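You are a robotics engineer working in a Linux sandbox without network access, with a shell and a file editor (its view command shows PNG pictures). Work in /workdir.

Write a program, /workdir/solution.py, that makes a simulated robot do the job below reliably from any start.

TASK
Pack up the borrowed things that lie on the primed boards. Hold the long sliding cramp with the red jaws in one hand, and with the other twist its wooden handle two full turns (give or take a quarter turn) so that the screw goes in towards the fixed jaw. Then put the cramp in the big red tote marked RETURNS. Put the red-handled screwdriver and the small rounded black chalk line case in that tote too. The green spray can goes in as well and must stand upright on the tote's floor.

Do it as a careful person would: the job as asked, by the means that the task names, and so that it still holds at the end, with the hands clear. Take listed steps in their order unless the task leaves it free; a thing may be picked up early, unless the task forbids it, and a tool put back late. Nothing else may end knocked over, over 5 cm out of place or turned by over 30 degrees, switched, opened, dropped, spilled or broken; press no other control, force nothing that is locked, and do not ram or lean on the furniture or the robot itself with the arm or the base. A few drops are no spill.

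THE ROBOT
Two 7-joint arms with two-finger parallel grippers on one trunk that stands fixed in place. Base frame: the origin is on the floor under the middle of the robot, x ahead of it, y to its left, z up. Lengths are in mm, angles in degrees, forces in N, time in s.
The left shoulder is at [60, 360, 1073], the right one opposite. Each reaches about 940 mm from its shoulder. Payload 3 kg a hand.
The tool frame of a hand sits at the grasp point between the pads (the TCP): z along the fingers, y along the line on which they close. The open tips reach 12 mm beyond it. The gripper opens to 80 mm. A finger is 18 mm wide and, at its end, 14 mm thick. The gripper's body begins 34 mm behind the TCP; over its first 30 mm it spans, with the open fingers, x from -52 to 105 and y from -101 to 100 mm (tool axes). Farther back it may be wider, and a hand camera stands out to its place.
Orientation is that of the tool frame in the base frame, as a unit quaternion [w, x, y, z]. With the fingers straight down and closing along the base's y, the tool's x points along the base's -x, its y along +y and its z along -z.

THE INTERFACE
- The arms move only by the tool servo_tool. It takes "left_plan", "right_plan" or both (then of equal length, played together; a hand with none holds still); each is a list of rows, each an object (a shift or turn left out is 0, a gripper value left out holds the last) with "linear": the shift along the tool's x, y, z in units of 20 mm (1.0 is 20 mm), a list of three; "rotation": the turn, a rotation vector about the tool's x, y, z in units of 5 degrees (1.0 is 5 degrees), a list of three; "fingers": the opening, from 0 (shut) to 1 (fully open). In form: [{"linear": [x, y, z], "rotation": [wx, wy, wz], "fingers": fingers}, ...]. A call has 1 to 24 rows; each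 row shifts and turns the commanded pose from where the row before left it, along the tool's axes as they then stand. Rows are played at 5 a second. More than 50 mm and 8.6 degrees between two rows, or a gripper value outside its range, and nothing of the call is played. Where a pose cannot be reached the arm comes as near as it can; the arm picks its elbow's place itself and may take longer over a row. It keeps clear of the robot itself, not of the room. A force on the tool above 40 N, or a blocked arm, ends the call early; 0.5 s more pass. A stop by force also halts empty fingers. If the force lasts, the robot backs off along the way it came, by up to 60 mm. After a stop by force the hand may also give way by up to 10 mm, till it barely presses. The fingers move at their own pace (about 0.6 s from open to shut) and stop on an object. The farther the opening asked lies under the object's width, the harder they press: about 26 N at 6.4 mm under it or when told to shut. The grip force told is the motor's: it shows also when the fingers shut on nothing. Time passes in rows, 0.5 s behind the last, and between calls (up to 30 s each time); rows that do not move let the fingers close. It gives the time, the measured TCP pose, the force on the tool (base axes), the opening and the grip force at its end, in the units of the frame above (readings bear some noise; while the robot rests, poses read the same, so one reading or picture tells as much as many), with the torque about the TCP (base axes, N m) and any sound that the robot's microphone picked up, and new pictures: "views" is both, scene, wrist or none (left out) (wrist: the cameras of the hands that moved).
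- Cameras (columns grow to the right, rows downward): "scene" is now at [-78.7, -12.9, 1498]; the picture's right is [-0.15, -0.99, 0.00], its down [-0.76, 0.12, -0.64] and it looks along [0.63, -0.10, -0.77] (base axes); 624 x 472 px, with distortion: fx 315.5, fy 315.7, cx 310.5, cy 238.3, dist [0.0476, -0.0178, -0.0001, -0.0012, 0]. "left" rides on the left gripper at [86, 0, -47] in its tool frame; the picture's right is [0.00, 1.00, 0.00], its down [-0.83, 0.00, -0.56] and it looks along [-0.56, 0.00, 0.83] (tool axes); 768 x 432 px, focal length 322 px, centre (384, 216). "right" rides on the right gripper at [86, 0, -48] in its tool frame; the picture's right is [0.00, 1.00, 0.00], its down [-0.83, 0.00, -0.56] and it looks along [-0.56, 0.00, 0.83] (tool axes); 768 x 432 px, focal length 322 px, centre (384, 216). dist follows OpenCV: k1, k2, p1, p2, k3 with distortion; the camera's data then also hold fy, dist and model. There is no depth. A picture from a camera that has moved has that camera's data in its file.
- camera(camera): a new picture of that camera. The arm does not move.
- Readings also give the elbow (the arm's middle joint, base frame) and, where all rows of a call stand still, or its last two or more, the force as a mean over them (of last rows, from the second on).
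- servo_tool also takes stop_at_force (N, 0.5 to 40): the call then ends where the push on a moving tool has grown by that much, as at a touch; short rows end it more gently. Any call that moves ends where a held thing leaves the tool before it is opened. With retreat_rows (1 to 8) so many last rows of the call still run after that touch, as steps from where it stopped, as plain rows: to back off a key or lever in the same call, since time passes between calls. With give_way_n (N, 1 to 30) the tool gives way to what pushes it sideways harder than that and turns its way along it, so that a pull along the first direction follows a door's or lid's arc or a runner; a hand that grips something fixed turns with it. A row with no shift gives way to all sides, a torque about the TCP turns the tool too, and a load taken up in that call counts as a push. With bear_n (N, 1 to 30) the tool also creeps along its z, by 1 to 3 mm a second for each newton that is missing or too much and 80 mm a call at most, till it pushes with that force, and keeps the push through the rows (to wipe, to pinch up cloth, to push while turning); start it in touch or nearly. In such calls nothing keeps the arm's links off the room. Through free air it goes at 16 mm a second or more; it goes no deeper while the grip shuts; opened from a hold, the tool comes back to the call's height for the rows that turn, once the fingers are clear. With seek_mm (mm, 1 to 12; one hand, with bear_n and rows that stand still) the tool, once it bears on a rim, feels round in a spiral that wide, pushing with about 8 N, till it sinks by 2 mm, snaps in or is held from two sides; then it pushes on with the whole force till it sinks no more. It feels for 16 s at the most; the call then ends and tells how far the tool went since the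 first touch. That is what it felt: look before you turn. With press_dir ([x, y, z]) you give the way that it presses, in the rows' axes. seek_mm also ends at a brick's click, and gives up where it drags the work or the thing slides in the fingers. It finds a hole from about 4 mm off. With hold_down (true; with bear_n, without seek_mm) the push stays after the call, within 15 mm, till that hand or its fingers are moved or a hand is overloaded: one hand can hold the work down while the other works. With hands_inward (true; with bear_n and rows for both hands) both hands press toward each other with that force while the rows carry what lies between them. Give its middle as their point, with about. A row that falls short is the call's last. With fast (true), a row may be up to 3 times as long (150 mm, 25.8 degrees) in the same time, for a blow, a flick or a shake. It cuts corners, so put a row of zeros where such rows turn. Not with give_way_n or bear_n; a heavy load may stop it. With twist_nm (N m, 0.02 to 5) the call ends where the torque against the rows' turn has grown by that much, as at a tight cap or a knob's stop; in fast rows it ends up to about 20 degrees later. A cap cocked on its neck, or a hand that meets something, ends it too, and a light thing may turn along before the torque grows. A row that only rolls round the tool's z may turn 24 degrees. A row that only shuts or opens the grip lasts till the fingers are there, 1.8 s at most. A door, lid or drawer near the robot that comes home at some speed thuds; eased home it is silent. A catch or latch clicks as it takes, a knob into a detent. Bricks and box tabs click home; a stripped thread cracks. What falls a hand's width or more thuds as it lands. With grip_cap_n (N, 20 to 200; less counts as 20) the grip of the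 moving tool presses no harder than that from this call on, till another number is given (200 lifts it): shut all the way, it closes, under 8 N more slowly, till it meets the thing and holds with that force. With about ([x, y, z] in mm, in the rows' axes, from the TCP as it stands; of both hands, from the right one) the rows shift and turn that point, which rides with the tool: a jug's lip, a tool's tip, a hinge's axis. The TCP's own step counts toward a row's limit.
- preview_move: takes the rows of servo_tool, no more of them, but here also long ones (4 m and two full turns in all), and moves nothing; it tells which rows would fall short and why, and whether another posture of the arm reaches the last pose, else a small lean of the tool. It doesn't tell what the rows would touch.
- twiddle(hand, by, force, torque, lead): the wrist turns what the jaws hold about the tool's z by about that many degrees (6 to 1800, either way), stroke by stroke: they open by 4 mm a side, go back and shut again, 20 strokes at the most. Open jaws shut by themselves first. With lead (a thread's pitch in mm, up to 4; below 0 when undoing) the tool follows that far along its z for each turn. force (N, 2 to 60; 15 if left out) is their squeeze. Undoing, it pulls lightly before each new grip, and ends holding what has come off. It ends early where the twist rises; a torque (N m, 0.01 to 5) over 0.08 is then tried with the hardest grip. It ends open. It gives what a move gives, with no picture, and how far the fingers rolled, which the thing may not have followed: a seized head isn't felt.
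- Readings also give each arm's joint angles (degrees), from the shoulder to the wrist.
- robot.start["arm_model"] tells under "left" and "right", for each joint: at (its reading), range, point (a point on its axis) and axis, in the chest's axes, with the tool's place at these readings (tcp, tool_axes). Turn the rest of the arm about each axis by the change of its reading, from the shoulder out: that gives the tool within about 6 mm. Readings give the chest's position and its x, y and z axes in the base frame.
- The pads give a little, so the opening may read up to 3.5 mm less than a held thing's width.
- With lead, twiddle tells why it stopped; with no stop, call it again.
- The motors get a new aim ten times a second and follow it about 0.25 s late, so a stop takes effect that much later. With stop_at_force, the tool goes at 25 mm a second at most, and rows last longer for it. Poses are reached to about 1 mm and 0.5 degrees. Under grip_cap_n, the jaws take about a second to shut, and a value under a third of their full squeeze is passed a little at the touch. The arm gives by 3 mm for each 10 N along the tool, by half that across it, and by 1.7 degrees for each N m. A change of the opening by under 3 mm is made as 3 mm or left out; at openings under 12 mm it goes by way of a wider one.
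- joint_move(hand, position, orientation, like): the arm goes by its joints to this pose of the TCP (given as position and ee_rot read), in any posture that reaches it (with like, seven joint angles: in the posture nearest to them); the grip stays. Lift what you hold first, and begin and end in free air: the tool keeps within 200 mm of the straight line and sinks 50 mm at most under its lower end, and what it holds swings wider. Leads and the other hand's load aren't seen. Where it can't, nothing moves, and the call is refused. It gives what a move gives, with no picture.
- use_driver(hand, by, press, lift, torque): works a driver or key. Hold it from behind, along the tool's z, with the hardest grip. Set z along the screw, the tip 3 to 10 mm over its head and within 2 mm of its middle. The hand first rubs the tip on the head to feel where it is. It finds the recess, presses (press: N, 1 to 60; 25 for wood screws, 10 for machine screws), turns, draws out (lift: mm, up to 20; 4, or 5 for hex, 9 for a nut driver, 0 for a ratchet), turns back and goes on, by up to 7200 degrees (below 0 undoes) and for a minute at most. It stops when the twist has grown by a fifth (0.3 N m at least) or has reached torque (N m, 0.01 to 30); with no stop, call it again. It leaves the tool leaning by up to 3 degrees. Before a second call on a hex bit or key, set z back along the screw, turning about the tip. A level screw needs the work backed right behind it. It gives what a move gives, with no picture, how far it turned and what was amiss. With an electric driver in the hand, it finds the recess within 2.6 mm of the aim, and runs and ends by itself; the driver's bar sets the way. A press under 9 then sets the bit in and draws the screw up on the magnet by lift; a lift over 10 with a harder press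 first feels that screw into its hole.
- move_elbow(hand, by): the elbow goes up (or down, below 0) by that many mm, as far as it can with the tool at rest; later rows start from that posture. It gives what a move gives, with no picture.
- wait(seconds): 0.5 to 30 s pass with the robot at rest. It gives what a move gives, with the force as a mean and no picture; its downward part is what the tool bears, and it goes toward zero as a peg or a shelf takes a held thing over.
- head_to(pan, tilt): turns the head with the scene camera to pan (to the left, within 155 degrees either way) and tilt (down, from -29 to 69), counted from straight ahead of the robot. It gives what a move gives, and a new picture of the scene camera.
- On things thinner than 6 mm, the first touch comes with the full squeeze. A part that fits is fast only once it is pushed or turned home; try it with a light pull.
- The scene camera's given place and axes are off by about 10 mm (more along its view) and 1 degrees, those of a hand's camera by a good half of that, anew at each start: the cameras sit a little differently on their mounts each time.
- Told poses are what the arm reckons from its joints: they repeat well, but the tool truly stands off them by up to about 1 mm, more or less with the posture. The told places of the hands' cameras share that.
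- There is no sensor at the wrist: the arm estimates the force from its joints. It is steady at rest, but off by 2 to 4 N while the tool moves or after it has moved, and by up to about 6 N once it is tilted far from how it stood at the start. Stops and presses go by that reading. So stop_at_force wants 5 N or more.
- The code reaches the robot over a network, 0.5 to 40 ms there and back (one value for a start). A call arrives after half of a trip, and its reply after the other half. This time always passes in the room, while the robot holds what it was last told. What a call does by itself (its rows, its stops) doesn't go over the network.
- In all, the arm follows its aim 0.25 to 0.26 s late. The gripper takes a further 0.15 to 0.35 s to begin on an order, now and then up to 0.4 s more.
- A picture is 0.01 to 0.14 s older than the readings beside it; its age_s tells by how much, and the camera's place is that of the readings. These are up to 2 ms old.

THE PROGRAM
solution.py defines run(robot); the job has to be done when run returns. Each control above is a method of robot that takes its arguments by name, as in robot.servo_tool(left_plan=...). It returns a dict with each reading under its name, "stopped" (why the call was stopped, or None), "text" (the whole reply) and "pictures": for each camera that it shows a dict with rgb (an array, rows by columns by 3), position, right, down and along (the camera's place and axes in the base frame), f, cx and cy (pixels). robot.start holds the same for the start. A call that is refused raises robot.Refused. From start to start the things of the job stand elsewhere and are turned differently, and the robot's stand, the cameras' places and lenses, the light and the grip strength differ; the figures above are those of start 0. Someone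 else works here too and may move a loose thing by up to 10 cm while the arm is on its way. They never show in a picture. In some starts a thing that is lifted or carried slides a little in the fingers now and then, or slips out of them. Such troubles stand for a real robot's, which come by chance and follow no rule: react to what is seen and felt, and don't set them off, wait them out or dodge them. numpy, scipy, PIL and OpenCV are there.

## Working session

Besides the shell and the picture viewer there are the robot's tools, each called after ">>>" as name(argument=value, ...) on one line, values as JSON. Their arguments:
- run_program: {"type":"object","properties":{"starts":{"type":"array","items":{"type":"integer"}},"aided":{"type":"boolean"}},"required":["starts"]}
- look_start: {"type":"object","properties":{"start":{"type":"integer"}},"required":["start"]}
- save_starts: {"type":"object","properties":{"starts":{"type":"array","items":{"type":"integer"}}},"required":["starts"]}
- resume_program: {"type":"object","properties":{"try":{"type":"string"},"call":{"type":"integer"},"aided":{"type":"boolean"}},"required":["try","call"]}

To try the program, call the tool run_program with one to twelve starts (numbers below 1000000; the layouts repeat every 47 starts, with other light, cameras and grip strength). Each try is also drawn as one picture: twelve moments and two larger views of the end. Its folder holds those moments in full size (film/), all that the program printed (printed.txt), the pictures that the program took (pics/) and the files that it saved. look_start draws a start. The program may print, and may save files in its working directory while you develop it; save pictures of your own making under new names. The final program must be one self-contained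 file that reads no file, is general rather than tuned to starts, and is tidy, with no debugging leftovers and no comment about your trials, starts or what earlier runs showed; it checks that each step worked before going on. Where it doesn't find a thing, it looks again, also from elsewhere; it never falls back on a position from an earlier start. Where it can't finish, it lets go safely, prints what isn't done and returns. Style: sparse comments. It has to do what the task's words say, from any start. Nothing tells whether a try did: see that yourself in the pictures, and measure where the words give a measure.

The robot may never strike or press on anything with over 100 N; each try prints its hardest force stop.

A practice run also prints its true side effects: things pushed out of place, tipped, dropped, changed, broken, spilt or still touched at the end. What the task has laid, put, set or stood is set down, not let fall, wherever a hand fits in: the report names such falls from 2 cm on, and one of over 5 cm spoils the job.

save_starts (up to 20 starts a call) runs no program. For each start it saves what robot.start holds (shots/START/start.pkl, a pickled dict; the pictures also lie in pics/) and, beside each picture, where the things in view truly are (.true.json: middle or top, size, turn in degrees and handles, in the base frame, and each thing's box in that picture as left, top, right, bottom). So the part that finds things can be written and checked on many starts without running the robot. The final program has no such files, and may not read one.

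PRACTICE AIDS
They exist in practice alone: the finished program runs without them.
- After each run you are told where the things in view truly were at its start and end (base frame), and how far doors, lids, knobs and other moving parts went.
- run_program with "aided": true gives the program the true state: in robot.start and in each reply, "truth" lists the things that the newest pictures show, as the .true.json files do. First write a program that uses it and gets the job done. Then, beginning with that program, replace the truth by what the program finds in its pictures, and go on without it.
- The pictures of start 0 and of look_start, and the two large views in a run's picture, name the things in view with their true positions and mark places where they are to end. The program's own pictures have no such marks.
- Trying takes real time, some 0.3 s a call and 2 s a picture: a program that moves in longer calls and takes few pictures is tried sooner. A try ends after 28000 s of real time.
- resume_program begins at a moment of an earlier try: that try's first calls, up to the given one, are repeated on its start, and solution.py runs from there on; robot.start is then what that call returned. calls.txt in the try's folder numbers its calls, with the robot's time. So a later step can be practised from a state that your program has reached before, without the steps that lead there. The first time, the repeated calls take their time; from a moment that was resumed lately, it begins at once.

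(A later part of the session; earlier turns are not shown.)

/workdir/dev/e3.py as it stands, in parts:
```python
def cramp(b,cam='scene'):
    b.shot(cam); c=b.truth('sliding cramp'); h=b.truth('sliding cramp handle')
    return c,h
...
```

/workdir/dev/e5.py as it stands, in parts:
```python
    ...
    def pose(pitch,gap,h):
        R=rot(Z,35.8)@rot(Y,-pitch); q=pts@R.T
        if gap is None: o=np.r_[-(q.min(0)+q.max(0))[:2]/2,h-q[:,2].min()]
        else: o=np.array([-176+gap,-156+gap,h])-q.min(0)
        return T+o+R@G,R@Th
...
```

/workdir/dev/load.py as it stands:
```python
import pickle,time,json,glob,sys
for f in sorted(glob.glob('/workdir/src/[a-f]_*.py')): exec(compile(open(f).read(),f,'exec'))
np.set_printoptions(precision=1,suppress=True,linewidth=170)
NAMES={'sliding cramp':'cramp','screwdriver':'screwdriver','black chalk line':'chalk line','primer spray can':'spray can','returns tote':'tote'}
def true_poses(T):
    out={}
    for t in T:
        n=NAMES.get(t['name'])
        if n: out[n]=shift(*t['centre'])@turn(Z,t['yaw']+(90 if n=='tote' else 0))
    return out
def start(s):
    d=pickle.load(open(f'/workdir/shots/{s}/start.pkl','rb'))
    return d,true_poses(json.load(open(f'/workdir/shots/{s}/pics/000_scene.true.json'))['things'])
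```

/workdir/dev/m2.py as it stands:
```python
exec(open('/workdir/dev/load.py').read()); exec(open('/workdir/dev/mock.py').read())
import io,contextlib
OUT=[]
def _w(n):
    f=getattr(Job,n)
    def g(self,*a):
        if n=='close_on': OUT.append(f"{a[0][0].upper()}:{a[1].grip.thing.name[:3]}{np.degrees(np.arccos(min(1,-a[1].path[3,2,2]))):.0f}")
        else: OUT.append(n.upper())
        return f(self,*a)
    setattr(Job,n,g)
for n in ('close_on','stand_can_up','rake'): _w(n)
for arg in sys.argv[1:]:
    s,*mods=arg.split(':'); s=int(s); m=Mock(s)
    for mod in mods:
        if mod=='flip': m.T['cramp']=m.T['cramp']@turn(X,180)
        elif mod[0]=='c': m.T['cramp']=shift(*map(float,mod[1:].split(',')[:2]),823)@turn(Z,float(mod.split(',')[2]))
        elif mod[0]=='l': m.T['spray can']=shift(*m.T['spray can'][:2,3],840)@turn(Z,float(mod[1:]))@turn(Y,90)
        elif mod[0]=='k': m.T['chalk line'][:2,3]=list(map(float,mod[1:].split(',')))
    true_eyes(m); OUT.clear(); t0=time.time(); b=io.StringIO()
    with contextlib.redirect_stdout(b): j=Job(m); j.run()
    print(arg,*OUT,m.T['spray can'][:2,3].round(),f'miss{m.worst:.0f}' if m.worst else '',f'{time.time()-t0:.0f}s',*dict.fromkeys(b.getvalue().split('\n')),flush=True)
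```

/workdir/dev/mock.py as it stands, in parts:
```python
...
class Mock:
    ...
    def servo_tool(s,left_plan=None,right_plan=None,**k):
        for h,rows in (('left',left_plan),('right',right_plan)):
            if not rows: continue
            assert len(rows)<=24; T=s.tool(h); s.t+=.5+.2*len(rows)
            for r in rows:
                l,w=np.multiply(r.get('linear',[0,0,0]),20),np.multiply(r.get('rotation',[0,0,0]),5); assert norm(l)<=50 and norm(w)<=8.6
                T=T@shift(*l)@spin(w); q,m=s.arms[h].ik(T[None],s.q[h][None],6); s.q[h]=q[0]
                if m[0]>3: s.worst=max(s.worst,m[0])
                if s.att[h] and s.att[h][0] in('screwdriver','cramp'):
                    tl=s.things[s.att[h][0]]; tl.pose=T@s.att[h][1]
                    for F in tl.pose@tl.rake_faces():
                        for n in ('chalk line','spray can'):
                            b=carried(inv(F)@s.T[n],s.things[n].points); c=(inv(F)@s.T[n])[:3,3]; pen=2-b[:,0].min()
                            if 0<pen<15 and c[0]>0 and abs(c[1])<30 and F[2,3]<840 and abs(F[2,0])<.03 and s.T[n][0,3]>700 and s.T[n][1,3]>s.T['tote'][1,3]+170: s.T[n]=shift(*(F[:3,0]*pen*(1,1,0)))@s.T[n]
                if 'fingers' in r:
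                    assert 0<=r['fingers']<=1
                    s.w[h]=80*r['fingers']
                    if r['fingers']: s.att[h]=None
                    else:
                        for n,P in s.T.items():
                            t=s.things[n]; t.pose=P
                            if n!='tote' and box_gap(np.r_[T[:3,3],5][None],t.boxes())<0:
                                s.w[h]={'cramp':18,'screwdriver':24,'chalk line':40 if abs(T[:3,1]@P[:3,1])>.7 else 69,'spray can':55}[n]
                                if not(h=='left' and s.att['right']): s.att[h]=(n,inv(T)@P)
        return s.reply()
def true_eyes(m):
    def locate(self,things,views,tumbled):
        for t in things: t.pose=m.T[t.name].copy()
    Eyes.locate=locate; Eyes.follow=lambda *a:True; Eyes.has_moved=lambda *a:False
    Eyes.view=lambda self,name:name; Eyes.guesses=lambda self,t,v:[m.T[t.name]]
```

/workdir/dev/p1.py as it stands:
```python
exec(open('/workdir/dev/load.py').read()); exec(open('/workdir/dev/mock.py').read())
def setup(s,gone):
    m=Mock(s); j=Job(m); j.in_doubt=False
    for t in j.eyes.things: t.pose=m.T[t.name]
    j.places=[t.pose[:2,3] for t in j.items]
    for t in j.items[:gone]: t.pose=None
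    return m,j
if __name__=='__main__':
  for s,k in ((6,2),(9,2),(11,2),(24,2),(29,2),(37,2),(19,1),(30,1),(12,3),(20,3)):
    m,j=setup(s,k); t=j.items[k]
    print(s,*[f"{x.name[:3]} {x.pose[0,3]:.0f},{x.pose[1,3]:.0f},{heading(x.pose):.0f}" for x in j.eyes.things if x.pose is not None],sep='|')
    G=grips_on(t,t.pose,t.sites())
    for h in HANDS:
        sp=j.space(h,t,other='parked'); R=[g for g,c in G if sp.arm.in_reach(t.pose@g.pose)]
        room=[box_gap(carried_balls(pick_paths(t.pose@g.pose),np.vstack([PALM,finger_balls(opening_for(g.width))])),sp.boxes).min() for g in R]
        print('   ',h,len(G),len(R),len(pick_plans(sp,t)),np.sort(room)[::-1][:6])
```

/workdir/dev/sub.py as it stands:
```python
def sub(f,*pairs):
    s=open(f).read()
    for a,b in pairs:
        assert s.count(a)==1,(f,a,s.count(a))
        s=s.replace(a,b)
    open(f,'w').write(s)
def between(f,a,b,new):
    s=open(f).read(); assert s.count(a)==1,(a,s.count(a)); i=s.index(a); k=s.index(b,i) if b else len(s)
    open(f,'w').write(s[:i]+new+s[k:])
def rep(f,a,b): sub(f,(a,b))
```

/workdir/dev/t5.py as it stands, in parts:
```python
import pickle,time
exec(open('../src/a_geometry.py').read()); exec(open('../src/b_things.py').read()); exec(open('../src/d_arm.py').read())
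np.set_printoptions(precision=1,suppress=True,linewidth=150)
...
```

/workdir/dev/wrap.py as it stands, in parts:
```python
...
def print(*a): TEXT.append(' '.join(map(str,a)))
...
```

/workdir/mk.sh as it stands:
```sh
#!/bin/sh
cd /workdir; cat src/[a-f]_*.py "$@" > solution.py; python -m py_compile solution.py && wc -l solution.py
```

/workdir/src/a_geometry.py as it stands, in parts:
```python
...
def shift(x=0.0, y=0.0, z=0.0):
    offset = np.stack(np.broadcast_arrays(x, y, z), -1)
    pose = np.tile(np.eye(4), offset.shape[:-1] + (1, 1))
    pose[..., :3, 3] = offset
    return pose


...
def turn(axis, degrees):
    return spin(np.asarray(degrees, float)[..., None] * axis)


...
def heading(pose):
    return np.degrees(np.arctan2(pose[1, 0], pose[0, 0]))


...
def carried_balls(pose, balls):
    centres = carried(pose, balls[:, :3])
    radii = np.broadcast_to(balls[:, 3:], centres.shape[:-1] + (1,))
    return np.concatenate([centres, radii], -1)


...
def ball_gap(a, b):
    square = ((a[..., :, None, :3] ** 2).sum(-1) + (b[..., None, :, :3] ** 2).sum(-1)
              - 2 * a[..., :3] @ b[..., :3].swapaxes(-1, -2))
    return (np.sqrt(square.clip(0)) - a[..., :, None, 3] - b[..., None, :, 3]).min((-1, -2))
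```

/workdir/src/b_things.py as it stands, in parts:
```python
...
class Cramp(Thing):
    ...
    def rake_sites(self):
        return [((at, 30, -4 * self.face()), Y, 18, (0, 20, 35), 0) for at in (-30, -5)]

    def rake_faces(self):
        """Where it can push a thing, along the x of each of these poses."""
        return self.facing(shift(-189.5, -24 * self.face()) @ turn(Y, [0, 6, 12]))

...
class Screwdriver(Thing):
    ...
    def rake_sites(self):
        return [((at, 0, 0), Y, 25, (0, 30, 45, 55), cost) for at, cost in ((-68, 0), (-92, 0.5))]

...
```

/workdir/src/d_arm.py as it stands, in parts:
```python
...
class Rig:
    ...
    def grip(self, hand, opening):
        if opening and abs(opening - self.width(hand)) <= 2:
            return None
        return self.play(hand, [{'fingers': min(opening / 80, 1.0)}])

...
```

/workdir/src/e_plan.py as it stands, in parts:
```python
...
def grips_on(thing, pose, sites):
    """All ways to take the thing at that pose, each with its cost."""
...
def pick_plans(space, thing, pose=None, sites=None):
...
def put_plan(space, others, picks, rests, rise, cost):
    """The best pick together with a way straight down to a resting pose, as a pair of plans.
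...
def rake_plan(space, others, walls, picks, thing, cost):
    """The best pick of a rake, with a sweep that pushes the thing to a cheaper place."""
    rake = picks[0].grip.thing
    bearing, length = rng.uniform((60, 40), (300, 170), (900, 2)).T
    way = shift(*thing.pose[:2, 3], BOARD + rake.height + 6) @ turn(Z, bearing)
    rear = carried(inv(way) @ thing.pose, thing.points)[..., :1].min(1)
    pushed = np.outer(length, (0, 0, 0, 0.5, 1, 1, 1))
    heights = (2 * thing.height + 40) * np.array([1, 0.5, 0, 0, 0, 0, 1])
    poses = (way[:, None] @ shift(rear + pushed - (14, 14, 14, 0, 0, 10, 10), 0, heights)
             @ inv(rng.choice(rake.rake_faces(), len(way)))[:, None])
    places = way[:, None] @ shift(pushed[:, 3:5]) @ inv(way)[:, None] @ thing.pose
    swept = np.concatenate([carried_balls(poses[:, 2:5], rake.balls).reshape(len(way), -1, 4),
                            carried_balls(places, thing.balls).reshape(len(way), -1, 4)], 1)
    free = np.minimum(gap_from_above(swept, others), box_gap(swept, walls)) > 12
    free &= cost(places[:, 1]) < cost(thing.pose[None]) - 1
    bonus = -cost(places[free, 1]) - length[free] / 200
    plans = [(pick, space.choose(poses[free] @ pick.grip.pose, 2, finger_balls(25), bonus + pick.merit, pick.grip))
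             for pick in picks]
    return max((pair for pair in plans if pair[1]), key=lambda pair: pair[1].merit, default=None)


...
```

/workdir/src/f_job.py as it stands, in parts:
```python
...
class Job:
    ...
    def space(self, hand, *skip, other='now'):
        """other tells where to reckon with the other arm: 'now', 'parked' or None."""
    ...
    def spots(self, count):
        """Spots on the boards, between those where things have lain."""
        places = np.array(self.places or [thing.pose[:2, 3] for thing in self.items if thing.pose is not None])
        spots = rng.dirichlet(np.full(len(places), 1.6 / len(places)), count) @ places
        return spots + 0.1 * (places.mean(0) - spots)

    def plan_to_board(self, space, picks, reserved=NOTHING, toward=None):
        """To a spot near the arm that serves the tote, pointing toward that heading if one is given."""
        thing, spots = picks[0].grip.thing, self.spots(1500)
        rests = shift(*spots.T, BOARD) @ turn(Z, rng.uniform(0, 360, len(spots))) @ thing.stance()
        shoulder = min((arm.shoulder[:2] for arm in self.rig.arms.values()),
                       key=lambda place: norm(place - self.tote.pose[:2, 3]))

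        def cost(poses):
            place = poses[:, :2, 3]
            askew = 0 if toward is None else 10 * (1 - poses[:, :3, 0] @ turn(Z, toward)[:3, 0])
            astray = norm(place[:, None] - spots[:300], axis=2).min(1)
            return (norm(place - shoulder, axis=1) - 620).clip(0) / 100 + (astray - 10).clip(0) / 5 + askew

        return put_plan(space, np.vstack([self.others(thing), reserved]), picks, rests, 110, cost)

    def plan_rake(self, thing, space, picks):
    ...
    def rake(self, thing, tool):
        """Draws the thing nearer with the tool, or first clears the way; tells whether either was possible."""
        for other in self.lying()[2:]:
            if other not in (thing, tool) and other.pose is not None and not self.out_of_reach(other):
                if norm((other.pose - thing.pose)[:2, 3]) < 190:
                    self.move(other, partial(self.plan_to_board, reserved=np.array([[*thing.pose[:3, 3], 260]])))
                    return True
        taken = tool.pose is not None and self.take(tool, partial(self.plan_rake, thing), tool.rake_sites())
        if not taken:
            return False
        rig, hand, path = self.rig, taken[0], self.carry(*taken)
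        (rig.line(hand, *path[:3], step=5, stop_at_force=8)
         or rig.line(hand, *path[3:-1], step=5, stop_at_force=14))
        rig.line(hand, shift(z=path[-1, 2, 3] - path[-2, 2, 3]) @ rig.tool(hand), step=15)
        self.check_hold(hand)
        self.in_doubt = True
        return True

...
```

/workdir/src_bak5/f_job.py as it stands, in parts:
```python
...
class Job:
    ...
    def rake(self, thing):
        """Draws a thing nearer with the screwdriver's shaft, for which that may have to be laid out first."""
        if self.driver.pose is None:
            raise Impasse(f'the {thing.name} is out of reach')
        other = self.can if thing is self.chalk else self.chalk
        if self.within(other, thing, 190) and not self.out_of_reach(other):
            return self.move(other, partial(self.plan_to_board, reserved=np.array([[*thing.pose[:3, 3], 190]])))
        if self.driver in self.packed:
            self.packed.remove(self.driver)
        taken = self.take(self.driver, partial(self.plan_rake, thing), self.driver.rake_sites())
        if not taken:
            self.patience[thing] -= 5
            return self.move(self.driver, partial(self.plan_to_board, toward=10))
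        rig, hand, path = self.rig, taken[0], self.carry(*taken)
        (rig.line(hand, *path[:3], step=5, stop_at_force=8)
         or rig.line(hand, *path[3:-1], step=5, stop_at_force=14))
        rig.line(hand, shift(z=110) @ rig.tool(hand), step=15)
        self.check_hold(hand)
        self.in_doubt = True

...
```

```bash
cd /workdir; cat > /tmp/q.py <<'EOF'
exec(open('/workdir/dev/p1.py').read().split("if __name__")[0])
m,j=setup(20,0); true_eyes(m)
for k in range(3):
    j.chalk.pose=m.T['chalk line']
    sp=j.space('left',j.chalk,other='parked'); picks=pick_plans(sp,j.chalk)
    r=j.plan_to_board(sp,picks,reserved=np.array([[*j.can.pose[:3,3],260]]))
    j.chalk.pose=r[1].path[-1]@inv(r[1].grip.pose)
    print(*[f"{x.name[:3]} {x.pose[0,3]:.0f},{x.pose[1,3]:.0f},{heading(x.pose):.0f}" for x in j.eyes.things if x.pose is not None],sep='|')
    sp=j.space('left',j.cramp,other='parked'); picks=pick_plans(sp,j.cramp,sites=j.cramp.rake_sites())
    print([f"{p.grip.pose[0,3]:.0f},{p.grip.pose[0,0]:+.0f}/{np.degrees(np.arcsin(p.grip.pose[0,2])):.0f}" for p in picks])
    r=j.plan_rake(j.can,sp,picks); print(r and (r[1].merit,(r[1].path[4]-r[1].path[2])[:2,3]))
j.chalk.pose=None
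r=j.plan_rake(j.can,sp,picks); print(r and (r[1].merit,(r[1].path[4]-r[1].path[2])[:2,3]))
j.driver.pose=None
r=j.plan_rake(j.can,sp,picks); print(r and (r[1].merit,(r[1].path[4]-r[1].path[2])[:2,3]))
EOF
OMP_NUM_THREADS=1 python /tmp/q.py
```

```text
tot 680,-260,0|cra 400,121,-90|scr 647,153,152|cha 495,102,-96|spr 990,30,-141
['-33,+1/20', '-37,+1/35', '-30,-1/0', '-30,+1/0']
None
tot 680,-260,0|cra 400,121,-90|scr 647,153,152|cha 496,101,-90|spr 990,30,-141
['-37,+1/35', '-30,-1/0', '-33,+1/20', '-30,+1/0']
None
tot 680,-260,0|cra 400,121,-90|scr 647,153,152|cha 497,102,-102|spr 990,30,-141
['-37,+1/35', '-33,+1/20', '-30,-1/0', '-30,+1/0', '-12,+1/35']
None
None
None
```

```bash
cd /workdir; cat > /tmp/q.py <<'EOF'
exec(open('/workdir/dev/p1.py').read().split("if __name__")[0])
for s in (12,20):
  m,j=setup(s,0); true_eyes(m)
  if s==20: j.chalk.pose=shift(496,101,834)@turn(Z,-90)
  for hd in (-90,-150,180,150,90):
    j.cramp.pose=shift(400 if abs(hd)==90 else 520,j.cramp.pose[1,3],j.cramp.pose[2,3])@turn(Z,hd)
    if abs(hd)!=90: j.chalk.pose=j.driver.pose=None
    for k in range(2):
        sp=j.space('left',j.cramp,other='parked'); picks=pick_plans(sp,j.cramp,sites=j.cramp.rake_sites())
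        print(s,hd,[f"{p.grip.pose[0,3]:.0f},{p.grip.pose[0,0]:+.0f}/{np.degrees(np.arcsin(p.grip.pose[0,2])):.0f}" for p in picks])
m,j=setup(20,0)
G=grips_on(j.cramp,j.cramp.pose,j.cramp.rake_sites())
print([f"{g.pose[0,3]:.0f},{g.pose[0,0]:+.0f}/{np.degrees(np.arcsin(g.pose[0,2])):.0f}" for g,c in G])
EOF
OMP_NUM_THREADS=1 python /tmp/q.py
```

```text
12 -90 ['-2,-1/-20', '-27,-1/-20', '-23,-1/-35', '-5,-1/0', '-30,-1/0', '-5,+1/0', '-30,+1/0', '-8,+1/20', '-37,+1/35', '-33,+1/20', '-12,+1/35']
12 -90 ['-2,-1/-20', '-27,-1/-20', '-23,-1/-35', '-5,-1/0', '-30,-1/0', '-5,+1/0', '-33,+1/20', '-8,+1/20', '-30,+1/0', '-37,+1/35', '-12,+1/35']
12 -150 ['-33,+1/20', '-8,+1/20', '-30,-1/0', '-37,+1/35', '-12,+1/35', '-30,+1/0', '-5,+1/0', '-5,-1/0', '-27,-1/-20', '-2,-1/-20', '-23,-1/-35']
12 -150 ['-33,+1/20', '-8,+1/20', '-37,+1/35', '-12,+1/35', '-30,-1/0', '-5,-1/0', '-5,+1/0', '-30,+1/0', '-27,-1/-20', '-2,-1/-20', '-23,-1/-35']
12 180 ['-33,+1/20', '-8,+1/20', '-37,+1/35', '-12,+1/35', '-30,+1/0', '-30,-1/0', '-5,+1/0', '-5,-1/0', '-2,-1/-20', '-27,-1/-20', '-23,-1/-35']
12 180 ['-8,+1/20', '-33,+1/20', '-12,+1/35', '-37,+1/35', '-30,-1/0', '-30,+1/0', '-5,-1/0', '-5,+1/0', '-27,-1/-20', '-2,-1/-20', '-23,-1/-35']
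12 150 ['-8,+1/20', '-33,+1/20', '-12,+1/35', '-37,+1/35', '-30,-1/0', '-5,-1/0', '-30,+1/0', '-5,+1/0', '-27,-1/-20', '-2,-1/-20', '-23,-1/-35']
12 150 ['-8,+1/20', '-33,+1/20', '-37,+1/35', '-12,+1/35', '-5,+1/0', '-30,+1/0', '-5,-1/0', '-30,-1/0', '-2,-1/-20', '-27,-1/-20', '-23,-1/-35']
12 90 ['-33,+1/20', '-8,+1/20', '-37,+1/35', '-12,+1/35', '-5,+1/0', '-30,+1/0', '-5,-1/0', '-30,-1/0', '-27,-1/-20', '-23,-1/-35']
12 90 ['-33,+1/20', '-37,+1/35', '-8,+1/20', '-12,+1/35', '-30,-1/0', '-30,+1/0', '-5,-1/0', '-5,+1/0', '-27,-1/-20', '-2,-1/-20', '-23,-1/-35']
20 -90 ['-37,+1/35', '-33,+1/20', '-30,-1/0', '-30,+1/0']
20 -90 ['-33,+1/20', '-37,+1/35', '-30,-1/0', '-30,+1/0']
20 -150 ['-33,+1/20', '-8,+1/20', '-37,+1/35', '-12,+1/35', '-30,-1/0', '-30,+1/0', '-5,+1/0', '-5,-1/0', '-27,-1/-20', '-2,-1/-20', '-23,-1/-35']
20 -150 ['-33,+1/20', '-8,+1/20', '-37,+1/35', '-12,+1/35', '-30,-1/0', '-30,+1/0', '-5,-1/0', '-5,+1/0', '-2,-1/-20', '-27,-1/-20', '-23,-1/-35']
20 180 ['-8,+1/20', '-33,+1/20', '-12,+1/35', '-37,+1/35', '-30,+1/0', '-30,-1/0', '-5,+1/0', '-5,-1/0', '-27,-1/-20', '-2,-1/-20', '-23,-1/-35']
20 180 ['-33,+1/20', '-8,+1/20', '-12,+1/35', '-37,+1/35', '-30,+1/0', '-30,-1/0', '-5,+1/0', '-5,-1/0', '-27,-1/-20', '-2,-1/-20', '-23,-1/-35']
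20 150 ['-33,+1/20', '-8,+1/20', '-12,+1/35', '-37,+1/35', '-30,-1/0', '-5,+1/0', '-30,+1/0', '-5,-1/0', '-27,-1/-20', '-2,-1/-20', '-23,-1/-35']
20 150 ['-33,+1/20', '-8,+1/20', '-37,+1/35', '-12,+1/35', '-30,+1/0', '-30,-1/0', '-5,+1/0', '-5,-1/0', '-27,-1/-20', '-2,-1/-20', '-23,-1/-35']
20 90 ['-33,+1/20', '-12,+1/35', '-37,+1/35', '-8,+1/20', '-30,-1/0', '-30,+1/0', '-5,+1/0', '-5,-1/0', '-27,-1/-20', '-2,-1/-20', '-23,-1/-35']
20 90 ['-33,+1/20', '-8,+1/20', '-37,+1/35', '-12,+1/35', '-5,+1/0', '-30,-1/0', '-5,-1/0', '-30,+1/0', '-27,-1/-20', '-23,-1/-35', '-2,-1/-20']
['-30,-1/0', '-30,+1/0', '-27,-1/-20', '-33,+1/20', '-23,-1/-35', '-37,+1/35', '-5,-1/0', '-5,+1/0', '-2,-1/-20', '-8,+1/20', '-12,+1/35']
```

```bash
cd /workdir; cat > /tmp/ed.py <<'EOF'
exec(open('/workdir/dev/sub.py').read())
rep('src/b_things.py','turn(Y, [0, 6, 12]))','turn(Y, [0, 9, 18]))')
rep('src/e_plan.py','BOARD + rake.height + 6)','BOARD + rake.height + 10)')
rep('src/f_job.py','[[*thing.pose[:3, 3], 260]]','[[*thing.pose[:3, 3], 190]]')
rep('src/f_job.py','''        thing, spots = picks[0].grip.thing, self.spots(1500)
''','''        thing, spots = picks[0].grip.thing, self.spots(1500)
        others = self.others(thing)
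''')
rep('src/f_job.py','''            return (norm(place - shoulder, axis=1) - 620).clip(0) / 100 + (astray - 10).clip(0) / 5 + askew

        return put_plan(space, np.vstack([self.others(thing), reserved]), picks, rests, 110, cost)''','''            crowded = (55 - ball_gap(carried_balls(poses, thing.balls), others)).clip(0)
            far = (norm(place - shoulder, axis=1) - 620).clip(0)
            return far / 100 + (astray - 10).clip(0) / 5 + crowded / 15 + askew

        return put_plan(space, np.vstack([others, reserved]), picks, rests, 110, cost)''')
EOF
python /tmp/ed.py; sed -i 's/F\[2,3\]<840/F[2,3]<845/' dev/mock.py
./mk.sh && { export OMP_NUM_THREADS=1 OPENBLAS_NUM_THREADS=1
timeout 560 python dev/m2.py 20 20 > /tmp/a.txt 2>&1 & timeout 560 python dev/m2.py 12 3:l40 ; wait; cat /tmp/a.txt; }
```

```text
1671 solution.py
12 RAKE L:cra35 R:cra10 L:cra0 R:cra0 R:scr0 L:cha0 R:cha0 L:spr20 [ 556. -221.]  160s 
3:l40 L:cra30 R:cra10 L:spr0 R:scr15 R:cha0 STAND_CAN_UP R:spr35 R:spr0 [ 629. -133.]  98s 
20 RAKE L:cha40 RAKE L:cra35 L:cra15 R:cra0 R:scr15 R:cha0 R:spr50 [ 584. -195.]  108s 
20 RAKE L:cha40 RAKE L:cra35 L:cra15 R:cra0 R:scr0 R:cha0 R:spr50 [ 595. -184.]  89s 
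```

```bash
cd /workdir; export OMP_NUM_THREADS=1 OPENBLAS_NUM_THREADS=1; cat dev/m3.py; ./mk.sh dev/wrap.py; timeout 560 python dev/m2.py 17:c281,143,79:flip 17:c420,143,-79:flip > /tmp/a.txt 2>&1 & timeout 500 python dev/m3.py 12 | tail -5; wait; cat /tmp/a.txt
```

```text
exec(open('/workdir/dev/load.py').read()); exec(open('/workdir/dev/mock.py').read())
m=Mock(int(sys.argv[1])); 
class F: seen=match=type('D',(),{'__getitem__':lambda s,k:1.0})()
Eyes.fit=lambda *a:F
def loc(self,things,views,t):
    for t in things: t.pose=m.T[t.name].copy()
Eyes.locate=loc; Eyes.keep=lambda *a:0; Eyes.has_moved=lambda *a:False; Eyes.guesses=lambda self,t,v:[m.T[t.name]]
exec(open('/workdir/dev/wrap.py').read()); import os; os.chdir('/tmp'); run(m); _print('\n'.join(TEXT[-8:]))
1733 solution.py
0 setbacks
17:c281,143,79:flip L:cra42 R:cra20 L:scr15 R:scr30 L:cha15 R:cha0 L:spr0 R:spr35 [826. -93.] miss17 90s 
17:c420,143,-79:flip R:cra10 L:cra0 R:cra10 L:scr15 R:scr30 L:cha15 R:cha30 L:spr20 [662. -67.]  102s Setback: there is no room to work the handle. Traceback (most recent call last):
  File "/workdir/dev/m3.py", line 8, in <module>
    exec(open('/workdir/dev/wrap.py').read()); import os; os.chdir('/tmp'); run(m); _print('\n'.join(TEXT[-8:]))
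                                                                            ~~~^^^
  File "<string>", line 58, in run
  File "/workdir/src/f_job.py", line 564, in run
    self.step()
    ~~~~~~~~~^^
  File "/workdir/src/f_job.py", line 540, in step
    if not any(self.held.values()) and self.out_of_reach(self.task) and self.bring_nearer(self.task):
                                                                        ~~~~~~~~~~~~~~~~~^^^^^^^^^^^
  File "/workdir/src/f_job.py", line 345, in bring_nearer
    return self.rake(thing, self.cramp)
           ~~~~~~~~~^^^^^^^^^^^^^^^^^^^
  File "<string>", line 50, in g
  File "/workdir/src/f_job.py", line 331, in rake
    taken = tool.pose is not None and self.take(tool, partial(self.plan_rake, thing), tool.rake_sites())
                                      ~~~~~~~~~^^^^^^^^^^^^^^^^^^^^^^^^^^^^^^^^^^^^^^^^^^^^^^^^^^^^^^^^^
  File "/workdir/src/f_job.py", line 308, in take
    self.close_on(hand, pick)
    ~~~~~~~~~~~~~^^^^^^^^^^^^
  File "<string>", line 50, in g
  File "/workdir/src/f_job.py", line 180, in close_on
    goal = self.approach(hand, grip)
  File "/workdir/src/f_job.py", line 165, in approach
    seen = self.eyes.follow(thing, self.observe(hand)[:1])
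  File "<string>", line 28, in follow
AttributeError: type object 'F' has no attribute 'poses'
```

```bash
cd /workdir; export OMP_NUM_THREADS=1 OPENBLAS_NUM_THREADS=1; sed -i "s/^class F: seen=match=/class F: poses=seen=match=/" dev/m3.py; timeout 500 python dev/m3.py 12 | tail -5; ./mk.sh dev/wrap.py
```

```text
   #61 spray s1.0 m1.00 d[0 0 0 0 0 -0] e[0 0 0]
443 put left 5.8 [556 -221 974]
   #63 spray s1.0 m1.00 d[-0 -0 0 -0 0 -0] e[0 0 0]
   #64 spray s1.0 m1.00 d[0 0 0 0 -0 0] e[-0 0 0]
472 end; real 126 cpu 127
1733 solution.py
```

>>> run_program(starts=[59,67,99,111,47,58], aided=true)

```text
start 59: the program ran to its end; ended at 561 s after 269 calls; force stops 0; side effects: none; picture: runs/025_start59/film.png
truly, at the start (base frame, mm): sliding cramp middle [400.0, 121.0, 821.0], turned -90.0 degrees; sliding cramp handle middle [372.0, -9.0, 826.0], turned to 0.0 degrees (shut 0.0, open 2880.0); returns tote middle [680.0, -260.0, 912.0], turned -90.0 degrees; screwdriver middle [581.0, 74.0, 824.0], turned -51.0 degrees; black chalk line middle [736.0, 221.0, 834.0], turned 139.0 degrees; primer spray can middle [990.0, 180.0, 902.0], turned 61.0 degrees; tote top [680.0, -260.0, 816.0], turned -90.0 degrees
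truly, at the end (base frame, mm): sliding cramp middle [661.0, -257.0, 870.0], turned -144.0 degrees; sliding cramp handle middle [546.0, -306.0, 896.0], turned to 712.2 degrees (shut 0.0, open 2880.0); returns tote middle [679.0, -256.0, 912.0], turned -90.0 degrees; screwdriver middle [731.0, -316.0, 828.0], turned -164.0 degrees; black chalk line middle [736.0, -165.0, 838.0], turned 118.0 degrees; primer spray can middle [671.0, -210.0, 906.0], turned 7.0 degrees; tote top [679.0, -256.0, 816.0], turned -90.0 degrees
truly, parts that move: sliding cramp handle turns from 0 (shut) to 2880 (open) degrees: 0 at the start, 0 to 712.2 on the way, 712.2 at the end; sliding cramp jaw slides from 0 (shut) to 205 (open) mm: -0 at the start, -0 to 1.9 on the way, 1.9 at the end; sliding cramp pad slides from 0 (shut) to 16 (open) mm: 0 at the start, 0 to 4 on the way, 4 at the end
0 setbacks

start 67: the program ran to its end; ended at 759 s after 350 calls; force stops 0; side effects: none; picture: runs/025_start67/film.png
truly, at the start (base frame, mm): sliding cramp middle [400.0, 121.0, 821.0], turned -90.0 degrees; sliding cramp handle middle [372.0, -10.0, 826.0], turned to 0.0 degrees (shut 0.0, open 2880.0); returns tote middle [680.0, -260.0, 912.0], turned -90.0 degrees; screwdriver middle [647.0, 153.0, 824.0], turned 152.0 degrees; black chalk line middle [904.0, 63.0, 834.0], turned 84.0 degrees; primer spray can middle [990.0, 30.0, 902.0], turned -141.0 degrees; tote top [680.0, -260.0, 816.0], turned -90.0 degrees
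truly, at the end (base frame, mm): sliding cramp middle [662.0, -260.0, 870.0], turned -144.0 degrees; sliding cramp handle middle [548.0, -309.0, 896.0], turned to 712.5 degrees (shut 0.0, open 2880.0); returns tote middle [680.0, -259.0, 912.0], turned -90.0 degrees; screwdriver middle [728.0, -326.0, 828.0], turned -152.0 degrees; black chalk line middle [725.0, -171.0, 838.0], turned 110.0 degrees; primer spray can middle [990.0, 30.0, 902.0], turned -141.0 degrees; tote top [680.0, -259.0, 816.0], turned -90.0 degrees
truly, parts that move: sliding cramp handle turns from 0 (shut) to 2880 (open) degrees: 0 at the start, 0 to 712.5 on the way, 712.5 at the end; sliding cramp jaw slides from 0 (shut) to 205 (open) mm: -0 at the start, -0 to 2.5 on the way, 2.5 at the end; sliding cramp pad slides from 0 (shut) to 16 (open) mm: 0 at the start, 0 to 4 on the way, 4 at the end
1 setbacks Not done: the spray can is not packed as asked.

start 99: the program ran to its end; ended at 555 s after 266 calls; force stops 0; side effects: none; picture: runs/025_start99/film.png
truly, at the start (base frame, mm): sliding cramp middle [400.0, 171.0, 821.0], turned -90.0 degrees; sliding cramp handle middle [372.0, 41.0, 826.0], turned to 0.0 degrees (shut 0.0, open 2880.0); returns tote middle [680.0, -210.0, 912.0], turned -90.0 degrees; screwdriver middle [539.0, 225.0, 824.0], turned 108.0 degrees; black chalk line middle [902.0, 113.0, 834.0], turned 3.0 degrees; primer spray can middle [925.0, 187.0, 902.0], turned -170.0 degrees; tote top [680.0, -210.0, 816.0], turned -90.0 degrees
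truly, at the end (base frame, mm): sliding cramp middle [660.0, -211.0, 870.0], turned -144.0 degrees; sliding cramp handle middle [544.0, -259.0, 896.0], turned to 703.5 degrees (shut 0.0, open 2880.0); returns tote middle [678.0, -211.0, 912.0], turned -90.0 degrees; screwdriver middle [713.0, -282.0, 828.0], turned -155.0 degrees; black chalk line middle [726.0, -130.0, 838.0], turned -71.0 degrees; primer spray can middle [658.0, -150.0, 906.0], turned -165.0 degrees
truly, parts that move: sliding cramp handle turns from 0 (shut) to 2880 (open) degrees: 0 at the start, 0 to 703.5 on the way, 703.5 at the end; sliding cramp jaw slides from 0 (shut) to 205 (open) mm: -0 at the start, -0 to 1.7 on the way, 1.7 at the end; sliding cramp pad slides from 0 (shut) to 16 (open) mm: 0 at the start, 0 to 3.9 on the way, 3.9 at the end
1 setbacks

start 111: the program ran to its end; ended at 632 s after 313 calls; force stops 0; side effects: sill can tipped; picture: runs/025_start111/film.png
truly, at the start (base frame, mm): sliding cramp middle [418.0, 211.0, 823.0], turned -54.0 degrees; sliding cramp handle middle [471.0, 89.0, 823.0], turned to 0.0 degrees (shut 0.0, open 2880.0); returns tote middle [730.0, -160.0, 912.0], turned -90.0 degrees; screwdriver middle [642.0, 261.0, 825.0], turned -81.0 degrees; black chalk line middle [836.0, 97.0, 834.0], turned 150.0 degrees; primer spray can middle [785.0, 237.0, 902.0], turned -34.0 degrees; tote top [730.0, -160.0, 816.0], turned -90.0 degrees
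truly, at the end (base frame, mm): sliding cramp middle [750.0, -161.0, 870.0], turned 36.0 degrees; sliding cramp handle middle [866.0, -113.0, 896.0], turned to 728.4 degrees (shut 0.0, open 2880.0); returns tote middle [732.0, -161.0, 912.0], turned -90.0 degrees; screwdriver middle [670.0, -247.0, 838.0], turned -152.0 degrees; black chalk line middle [627.0, -84.0, 838.0], turned -44.0 degrees; primer spray can middle [836.0, 92.0, 839.0], turned -26.0 degrees; tote top [732.0, -161.0, 816.0], turned -90.0 degrees
truly, parts that move: sliding cramp handle turns from 0 (shut) to 2880 (open) degrees: 0 at the start, 0 to 728.4 on the way, 728.4 at the end; sliding cramp jaw slides from 0 (shut) to 205 (open) mm: 0 at the start, 0 to 1.5 on the way, 1.5 at the end; sliding cramp pad slides from 0 (shut) to 16 (open) mm: 0 at the start, 0 to 4 on the way, 4 at the end
4 setbacks Not done: the spray can is not packed as asked.

start 47: the program ran to its end; ended at 899 s after 418 calls; force stops 0; side effects: none; picture: runs/025_start47/film.png
truly, at the start (base frame, mm): sliding cramp middle [401.0, 233.0, 823.0], turned 172.0 degrees; sliding cramp handle middle [275.0, 278.0, 823.0], turned to 0.0 degrees (shut 0.0, open 2880.0); returns tote middle [680.0, -210.0, 912.0], turned -90.0 degrees; screwdriver middle [665.0, 154.0, 825.0], turned 102.0 degrees; black chalk line middle [839.0, 47.0, 834.0], turned 171.0 degrees; primer spray can middle [786.0, 210.0, 902.0], turned -129.0 degrees; tote top [680.0, -210.0, 816.0], turned -90.0 degrees
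truly, at the end (base frame, mm): sliding cramp middle [663.0, -224.0, 870.0], turned 144.0 degrees; sliding cramp handle middle [552.0, -178.0, 895.0], turned to 722.5 degrees (shut 0.0, open 2880.0); returns tote middle [681.0, -224.0, 912.0], turned -90.0 degrees; screwdriver middle [718.0, -153.0, 828.0], turned 151.0 degrees; black chalk line middle [676.0, -272.0, 836.0], turned 90.0 degrees; primer spray can middle [578.0, -288.0, 906.0], turned 60.0 degrees
truly, parts that move: sliding cramp handle turns from 0 (shut) to 2880 (open) degrees: 0 at the start, 0 to 722.5 on the way, 722.5 at the end; sliding cramp jaw slides from 0 (shut) to 205 (open) mm: 0 at the start, 0 to 7.2 on the way, 7.2 at the end; sliding cramp pad slides from 0 (shut) to 16 (open) mm: 0 at the start, 0 to 4 on the way, 4 at the end
4 setbacks

start 58: the program ran to its end; ended at 1176 s after 548 calls; force stops 0; side effects: sill can tipped; picture: runs/025_start58/film.png
truly, at the start (base frame, mm): sliding cramp middle [365.0, 67.0, 823.0], turned 120.0 degrees; sliding cramp handle middle [325.0, 195.0, 823.0], turned to 0.0 degrees (shut 0.0, open 2880.0); returns tote middle [680.0, -310.0, 912.0], turned -90.0 degrees; screwdriver middle [690.0, 100.0, 825.0], turned 90.0 degrees; black chalk line middle [874.0, 12.0, 834.0], turned 69.0 degrees; primer spray can middle [759.0, 149.0, 902.0], turned 101.0 degrees; tote top [680.0, -310.0, 816.0], turned -90.0 degrees
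truly, at the end (base frame, mm): sliding cramp middle [662.0, -311.0, 870.0], turned -144.0 degrees; sliding cramp handle middle [547.0, -359.0, 896.0], turned to 737.3 degrees (shut 0.0, open 2880.0); returns tote middle [680.0, -311.0, 912.0], turned -90.0 degrees; screwdriver middle [727.0, -368.0, 828.0], turned -151.0 degrees; black chalk line middle [717.0, -231.0, 838.0], turned -54.0 degrees; primer spray can middle [668.0, -116.0, 811.0], turned -90.0 degrees; tote top [680.0, -311.0, 816.0], turned -90.0 degrees
truly, parts that move: sliding cramp handle turns from 0 (shut) to 2880 (open) degrees: 0 at the start, 0 to 737.3 on the way, 737.3 at the end; sliding cramp pad slides from 0 (shut) to 16 (open) mm: 0 at the start, 0 to 4.1 on the way, 4.1 at the end; sliding cramp jaw slides from 0 (shut) to 205 (open) mm: 0 at the start, 0 to 1.9 on the way, 1.9 at the end
4 setbacks Not done: the spray can is not packed as asked.
```

```bash
cd /workdir; echo 67; grep -v '^   #' runs/025_start67/log.txt | cut -c1-130 | head -60; echo; echo 111; tail -32 runs/025_start111/log.txt | cut -c1-130; echo; echo 58; tail -36 runs/025_start58/log.txt | cut -c1-130
```

```text
67
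30 survey [2 0 0] [0 -0 -1]t2 [1 1 -0]t23 [1 1 0] [1 1 -0]
30 rake
30 pick left chalk line -0.4 [0.6 -0.1 -0.8]
64 put left 4.2 [523 96 828]
   touch [525 95 829]
82 rake
82 pick left cramp 1.5 [-0.0 -0.0 -1.0]
114 pick right cramp 3.5 [-0.0 0.2 -1.0]
144 twist
   turned 720 712.5 grip [-33 29 -0]
244 lay_cramp
   touch [707 -267 866]
287 rake
287 pick right screwdriver 1.9 [0.2 -0.1 -1.0]
324 put right 5.4 [388 89 827]
   touch [388 88 827]
345 rake
345 pick right screwdriver 1.9 [-0.2 -0.2 -1.0]
380 put right 5.3 [654 60 827]
   touch [648 57 826]
397 rake
423 pick left screwdriver 1.9 [-0.3 -0.0 -1.0]
441 put left 5.3 [657 58 827]
   touch [658 59 826]
456 rake
456 pick left screwdriver 1.9 [-0.3 -0.0 -1.0]
490 put left 5.3 [647 55 827]
   touch [647 55 826]
506 rake
524 pick right screwdriver 1.9 [-0.3 -0.1 -1.0]
546 put right 5.3 [651 57 827]
   touch [640 52 829]
561 rake
561 pick right screwdriver 2.0 [0.0 -0.0 -1.0]
   touch [640 51 825]
594 put right 5.3 [650 63 825]
   touch [650 64 826]
609 pick right screwdriver 1.7 [-0.2 -0.1 -1.0]
633 put right 4.5 [767 -305 839]
   touch [777 -302 831]
664 pick right chalk line 1.8 [-0.0 -0.0 -1.0]
692 put right 5.4 [713 -173 833]
   touch [712 -168 885]
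Setback: the chalk line met something on its way down.
729 survey [1 -0 0] [1 1 0]
729 put right 3.3 [725 -167 828]
   touch [724 -168 832]
Not done: the spray can is not packed as asked.
759 end; real 1894 cpu 216

111
   #42 chalk s1.0 m0.98 d[2 -1 0 0 -0 0] e[0 2 -1]
   #43 chalk s1.0 m0.86 d[1 0 0 -0 -0 -0] e[-0 2 -0]
425 put left 5.6 [445 204 830]
   #45 tote UNSEEN s0.0 m0.00 d[0 0 0 -0 -0 -0] e[1 2 0]
   #45 chalk s1.0 m0.92 d[-1 0 -0 0 -0 -0] e[1 0 -0]
   touch [446 204 830]
   #46 chalk s1.0 m0.86 d[0 0 1 -1 -0 1] e[1 1 1]
463 pick right chalk line 1.8 [-0.5 0.1 -0.9]
   #48 chalk s1.0 m1.00 d[-1 -2 -2 -0 -0 -1] e[0 -0 -0]
   #49 chalk s1.0 m1.00 d[0 0 -1 -0 1 -0] e[1 -0 -1]
483 put right 5.9 [631 -84 838]
   #51 chalk s1.3 m0.96 d[-1 -0 0 2 -0 0] e[-0 -0 -1]t1
   touch [632 -88 838]
   #52 chalk s1.0 m1.00 d[1 -1 -5 -0 -1 1] e[1 -2 -6]
519 pick left spray can 1.3 [0.5 -0.6 -0.6]
   #54 spray s1.0 m0.66 d[1 0 0 -0 0 0] e[2 1 -1]
   #55 spray s1.0 m1.00 d[-1 1 1 -0 -0 -1] e[1 2 0]
537 put left 4.3 [705 -65 980]
537 joint_move was refused: it found no way there; nothing moved
540 servo_tool stopped in row 14 (left hand): the held thing left the tool; the commanded pose is now the measured 
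Setback: the spray can slipped out of the fingers.
572 survey [1 0 -0] [1 1 0]t90
572 rake
Setback: there is no way to move the screwdriver.
601 survey [1 0 -0] [2 -2 -4]t90
601 rake
Setback: there is no way to move the screwdriver.
632 survey [1 0 0] [-1 2 5]t90
632 rake
Setback: there is no way to move the screwdriver.
Not done: the spray can is not packed as asked.
632 end; real 1570 cpu 148

58
Setback: the spray can is no longer where it was.
908 survey [-1 -2 1] NONE
908 put right 5.0 [450 48 828]
   #112 tote UNSEEN s0.0 m0.00 d[-0 0 0 0 0 0] e[-1 -2 1]
   #112 screw s0.7 m0.88 d[-1 -0 -1 -2 -2 -0] e[-0 1 0]t22
   touch [451 49 832]
   #113 screw s1.0 m0.59 d[-0 0 -2 -0 -1 0] e[-1 0 0]t23
943 pick right screwdriver 1.9 [-0.1 -0.2 -1.0]
   #115 screw s0.7 m0.71 d[-1 1 -0 -1 1 0] e[-2 0 0]t23
   #116 screw s1.0 m0.61 d[0 0 -0 0 0 -0] e[-2 0 0]t23
   touch [450 49 827]
974 put right 4.7 [773 -353 840]
   #118 screw s1.7 m0.47 d[2 0 -2 1 -2 0] e[-1 -1 1]t25
   touch [774 -352 844]
   #119 screw s0.5 m0.93 d[-1 -0 -3 1 2 -0] e[-0 -0 14]t23
Setback: the spray can is not to be seen.
1059 survey [-1 -0 1] [1 2 -1]t90
1059 rake
1059 pick right screwdriver 1.1 [-0.0 0.0 -1.0]
   #131 screw s0.6 m0.82 d[-0 0 -2 1 1 0] e[-0 0 13]t23
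   #132 screw s1.0 m0.38 d[-0 -0 -1 -1 0 0] e[0 0 12]t23
1089 put right 6.0 [416 69 825]
   #134 tote UNSEEN s0.0 m0.00 d[0 0 0 -0 -0 -0] e[-1 -0 1]
   #134 screw s1.1 m0.71 d[2 1 -7 -1 1 0] e[3 2 10]t23
   touch [415 69 835]
   #135 screw s0.6 m0.82 d[-4 0 -5 2 0 -0] e[-1 0 0]t23
1112 pick right screwdriver 1.7 [-0.0 0.0 -1.0]
   #137 screw s0.7 m0.77 d[-0 -0 -2 0 1 0] e[-1 0 -2]t23
   #138 screw s0.7 m0.76 d[-0 0 -1 1 0 -0] e[-2 0 -3]t23
   touch [425 72 825]
1141 put right 5.2 [774 -344 830]
   #140 screw s1.5 m0.60 d[4 -1 -1 0 -4 0] e[-2 -2 3]t20
   touch [776 -343 840]
   #141 screw s0.6 m0.94 d[-4 -1 -2 0 -2 0] e[1 0 1]t23
Not done: the spray can is not packed as asked.
1176 end; real 3045 cpu 321
```

```bash
cd /workdir; grep -v '^   #' runs/025_start58/log.txt | cut -c1-150 | head -64; echo; echo 47;  grep -v '^   #' runs/025_start47/log.txt | cut -c1-150 | grep -v touch; grep -n -B2 -A3 "refused" runs/025_start111/calls.txt | cut -c1-260 | tail -12
```

```text
30 survey [-1 -1 1] [-0 0 0] [-0 -1 -0] [-0 -1 0] [0 -1 0]
30 pick left cramp 1.9 [-0.2 0.3 -0.9]
75 put left 6.8 [374 32 827]
   touch [375 31 831]
98 pick left cramp 1.5 [-0.1 -0.5 -0.9]
126 pick right cramp 3.6 [-0.0 -0.0 -1.0]
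151 twist
   turned 720 737.3 grip [-35 30 -2]
241 lay_cramp
   touch [708 -315 860]
287 pick right screwdriver 1.2 [-0.0 0.0 -1.0]
319 put right 4.6 [787 -360 830]
   touch [788 -361 829]
349 make_room
372 pick left spray can 2.0 [-0.0 0.0 -1.0]
390 put left 7.0 [462 59 963]
   touch [462 60 965]
406 pick left chalk line 0.2 [0.5 -0.2 -0.9]
   touch [872 10 829]
430 put left 4.7 [581 46 828]
   touch [582 45 830]
464 pick right chalk line 1.7 [-0.2 0.2 -1.0]
486 put right 5.2 [716 -234 836]
   touch [716 -228 838]
512 pick right spray can 1.9 [-0.3 -0.1 -0.9]
544 put right 6.8 [612 -230 975]
548 joint_move stopped (right hand): the held thing left the tool; the commanded pose is now the measured one
Setback: the spray can slipped out of the fingers.
667 survey [-1 -0 1] NONE
Setback: the spray can is not to be seen.
733 survey [-1 -0 1] [2 2 -4]t90
733 rake
733 pick right screwdriver 1.1 [-0.0 -0.0 -1.0]
773 put right 5.8 [407 69 825]
   touch [411 70 827]
797 rake
797 pick right screwdriver 1.9 [-0.3 -0.0 -1.0]
834 put right 6.9 [402 75 827]
Setback: the spray can is no longer where it was.
908 survey [-1 -2 1] NONE
908 put right 5.0 [450 48 828]
   touch [451 49 832]
943 pick right screwdriver 1.9 [-0.1 -0.2 -1.0]
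   touch [450 49 827]
974 put right 4.7 [773 -353 840]
   touch [774 -352 844]
Setback: the spray can is not to be seen.
1059 survey [-1 -0 1] [1 2 -1]t90
1059 rake
1059 pick right screwdriver 1.1 [-0.0 0.0 -1.0]
1089 put right 6.0 [416 69 825]
   touch [415 69 835]
1112 pick right screwdriver 1.7 [-0.0 0.0 -1.0]
   touch [425 72 825]
1141 put right 5.2 [774 -344 830]
   touch [776 -343 840]
Not done: the spray can is not packed as asked.
1176 end; real 3045 cpu 321

47
30 survey [1 -0 0] [-0 -0 -1] [1 1 -1] [1 -0 -0] [1 0 -0]
30 pick right cramp 1.8 [0.2 -0.0 -1.0]
78 put right 6.0 [422 182 826]
115 pick left cramp 1.7 [-0.1 -0.5 -0.9]
129 pick right cramp 3.7 [-0.0 -0.2 -1.0]
155 twist
   turned 720 722.4 grip [-32 30 -9]
249 lay_cramp
269 joint_move stopped (right hand): the held thing left the tool; the commanded pose is now the measured one
Setback: the cramp slipped out of the fingers.
302 survey [1 -0 0] [-4 1 -4]t157 [0 0 0]t23 [1 -0 -0] [1 -0 -0]
302 pick left cramp 1.0 [0.3 -0.1 -0.9]
345 put left 4.2 [505 153 821]
372 pick left cramp 1.8 [-0.1 -0.5 -0.9]
403 pick right cramp 3.9 [-0.1 -0.2 -1.0]
425 lay_cramp
464 pick right screwdriver 1.3 [0.0 -0.0 -1.0]
494 put right 4.6 [776 -187 833]
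523 pick right chalk line 0.6 [0.6 -0.1 -0.8]
547 servo_tool stopped in row 5 (right hand): the held thing left the tool; the commanded pose is now the measured 
Setback: the chalk line slipped out of the fingers.
589 survey [1 1 0] [0 -0 0] [1 -0 0]
589 pick left chalk line 1.7 [0.3 -0.0 -1.0]
624 put left 5.8 [462 204 830]
656 pick right chalk line 2.0 [0.0 0.0 -1.0]
673 put right 5.6 [667 -296 833]
679 joint_move stopped (right hand): the held thing left the tool; the commanded pose is now the measured one
Setback: the chalk line slipped out of the fingers.
709 survey [1 1 0] [-0 -1 2]t90 [1 -0 -0]
709 pick right chalk line 2.0 [-0.0 -0.0 -1.0]
739 servo_tool stopped in row 5 (right hand): the held thing left the tool; the commanded pose is now the measured 
Setback: the chalk line slipped out of the fingers.
772 survey [1 -0 0] [-1 -1 2]t90 [1 -0 -0]
772 pick right chalk line 1.9 [0.2 -0.1 -1.0]
802 put right 5.2 [676 -272 835]
833 pick right spray can 0.8 [0.7 0.3 -0.6]
868 put right 5.8 [575 -287 980]
899 end; real 2239 cpu 235
```

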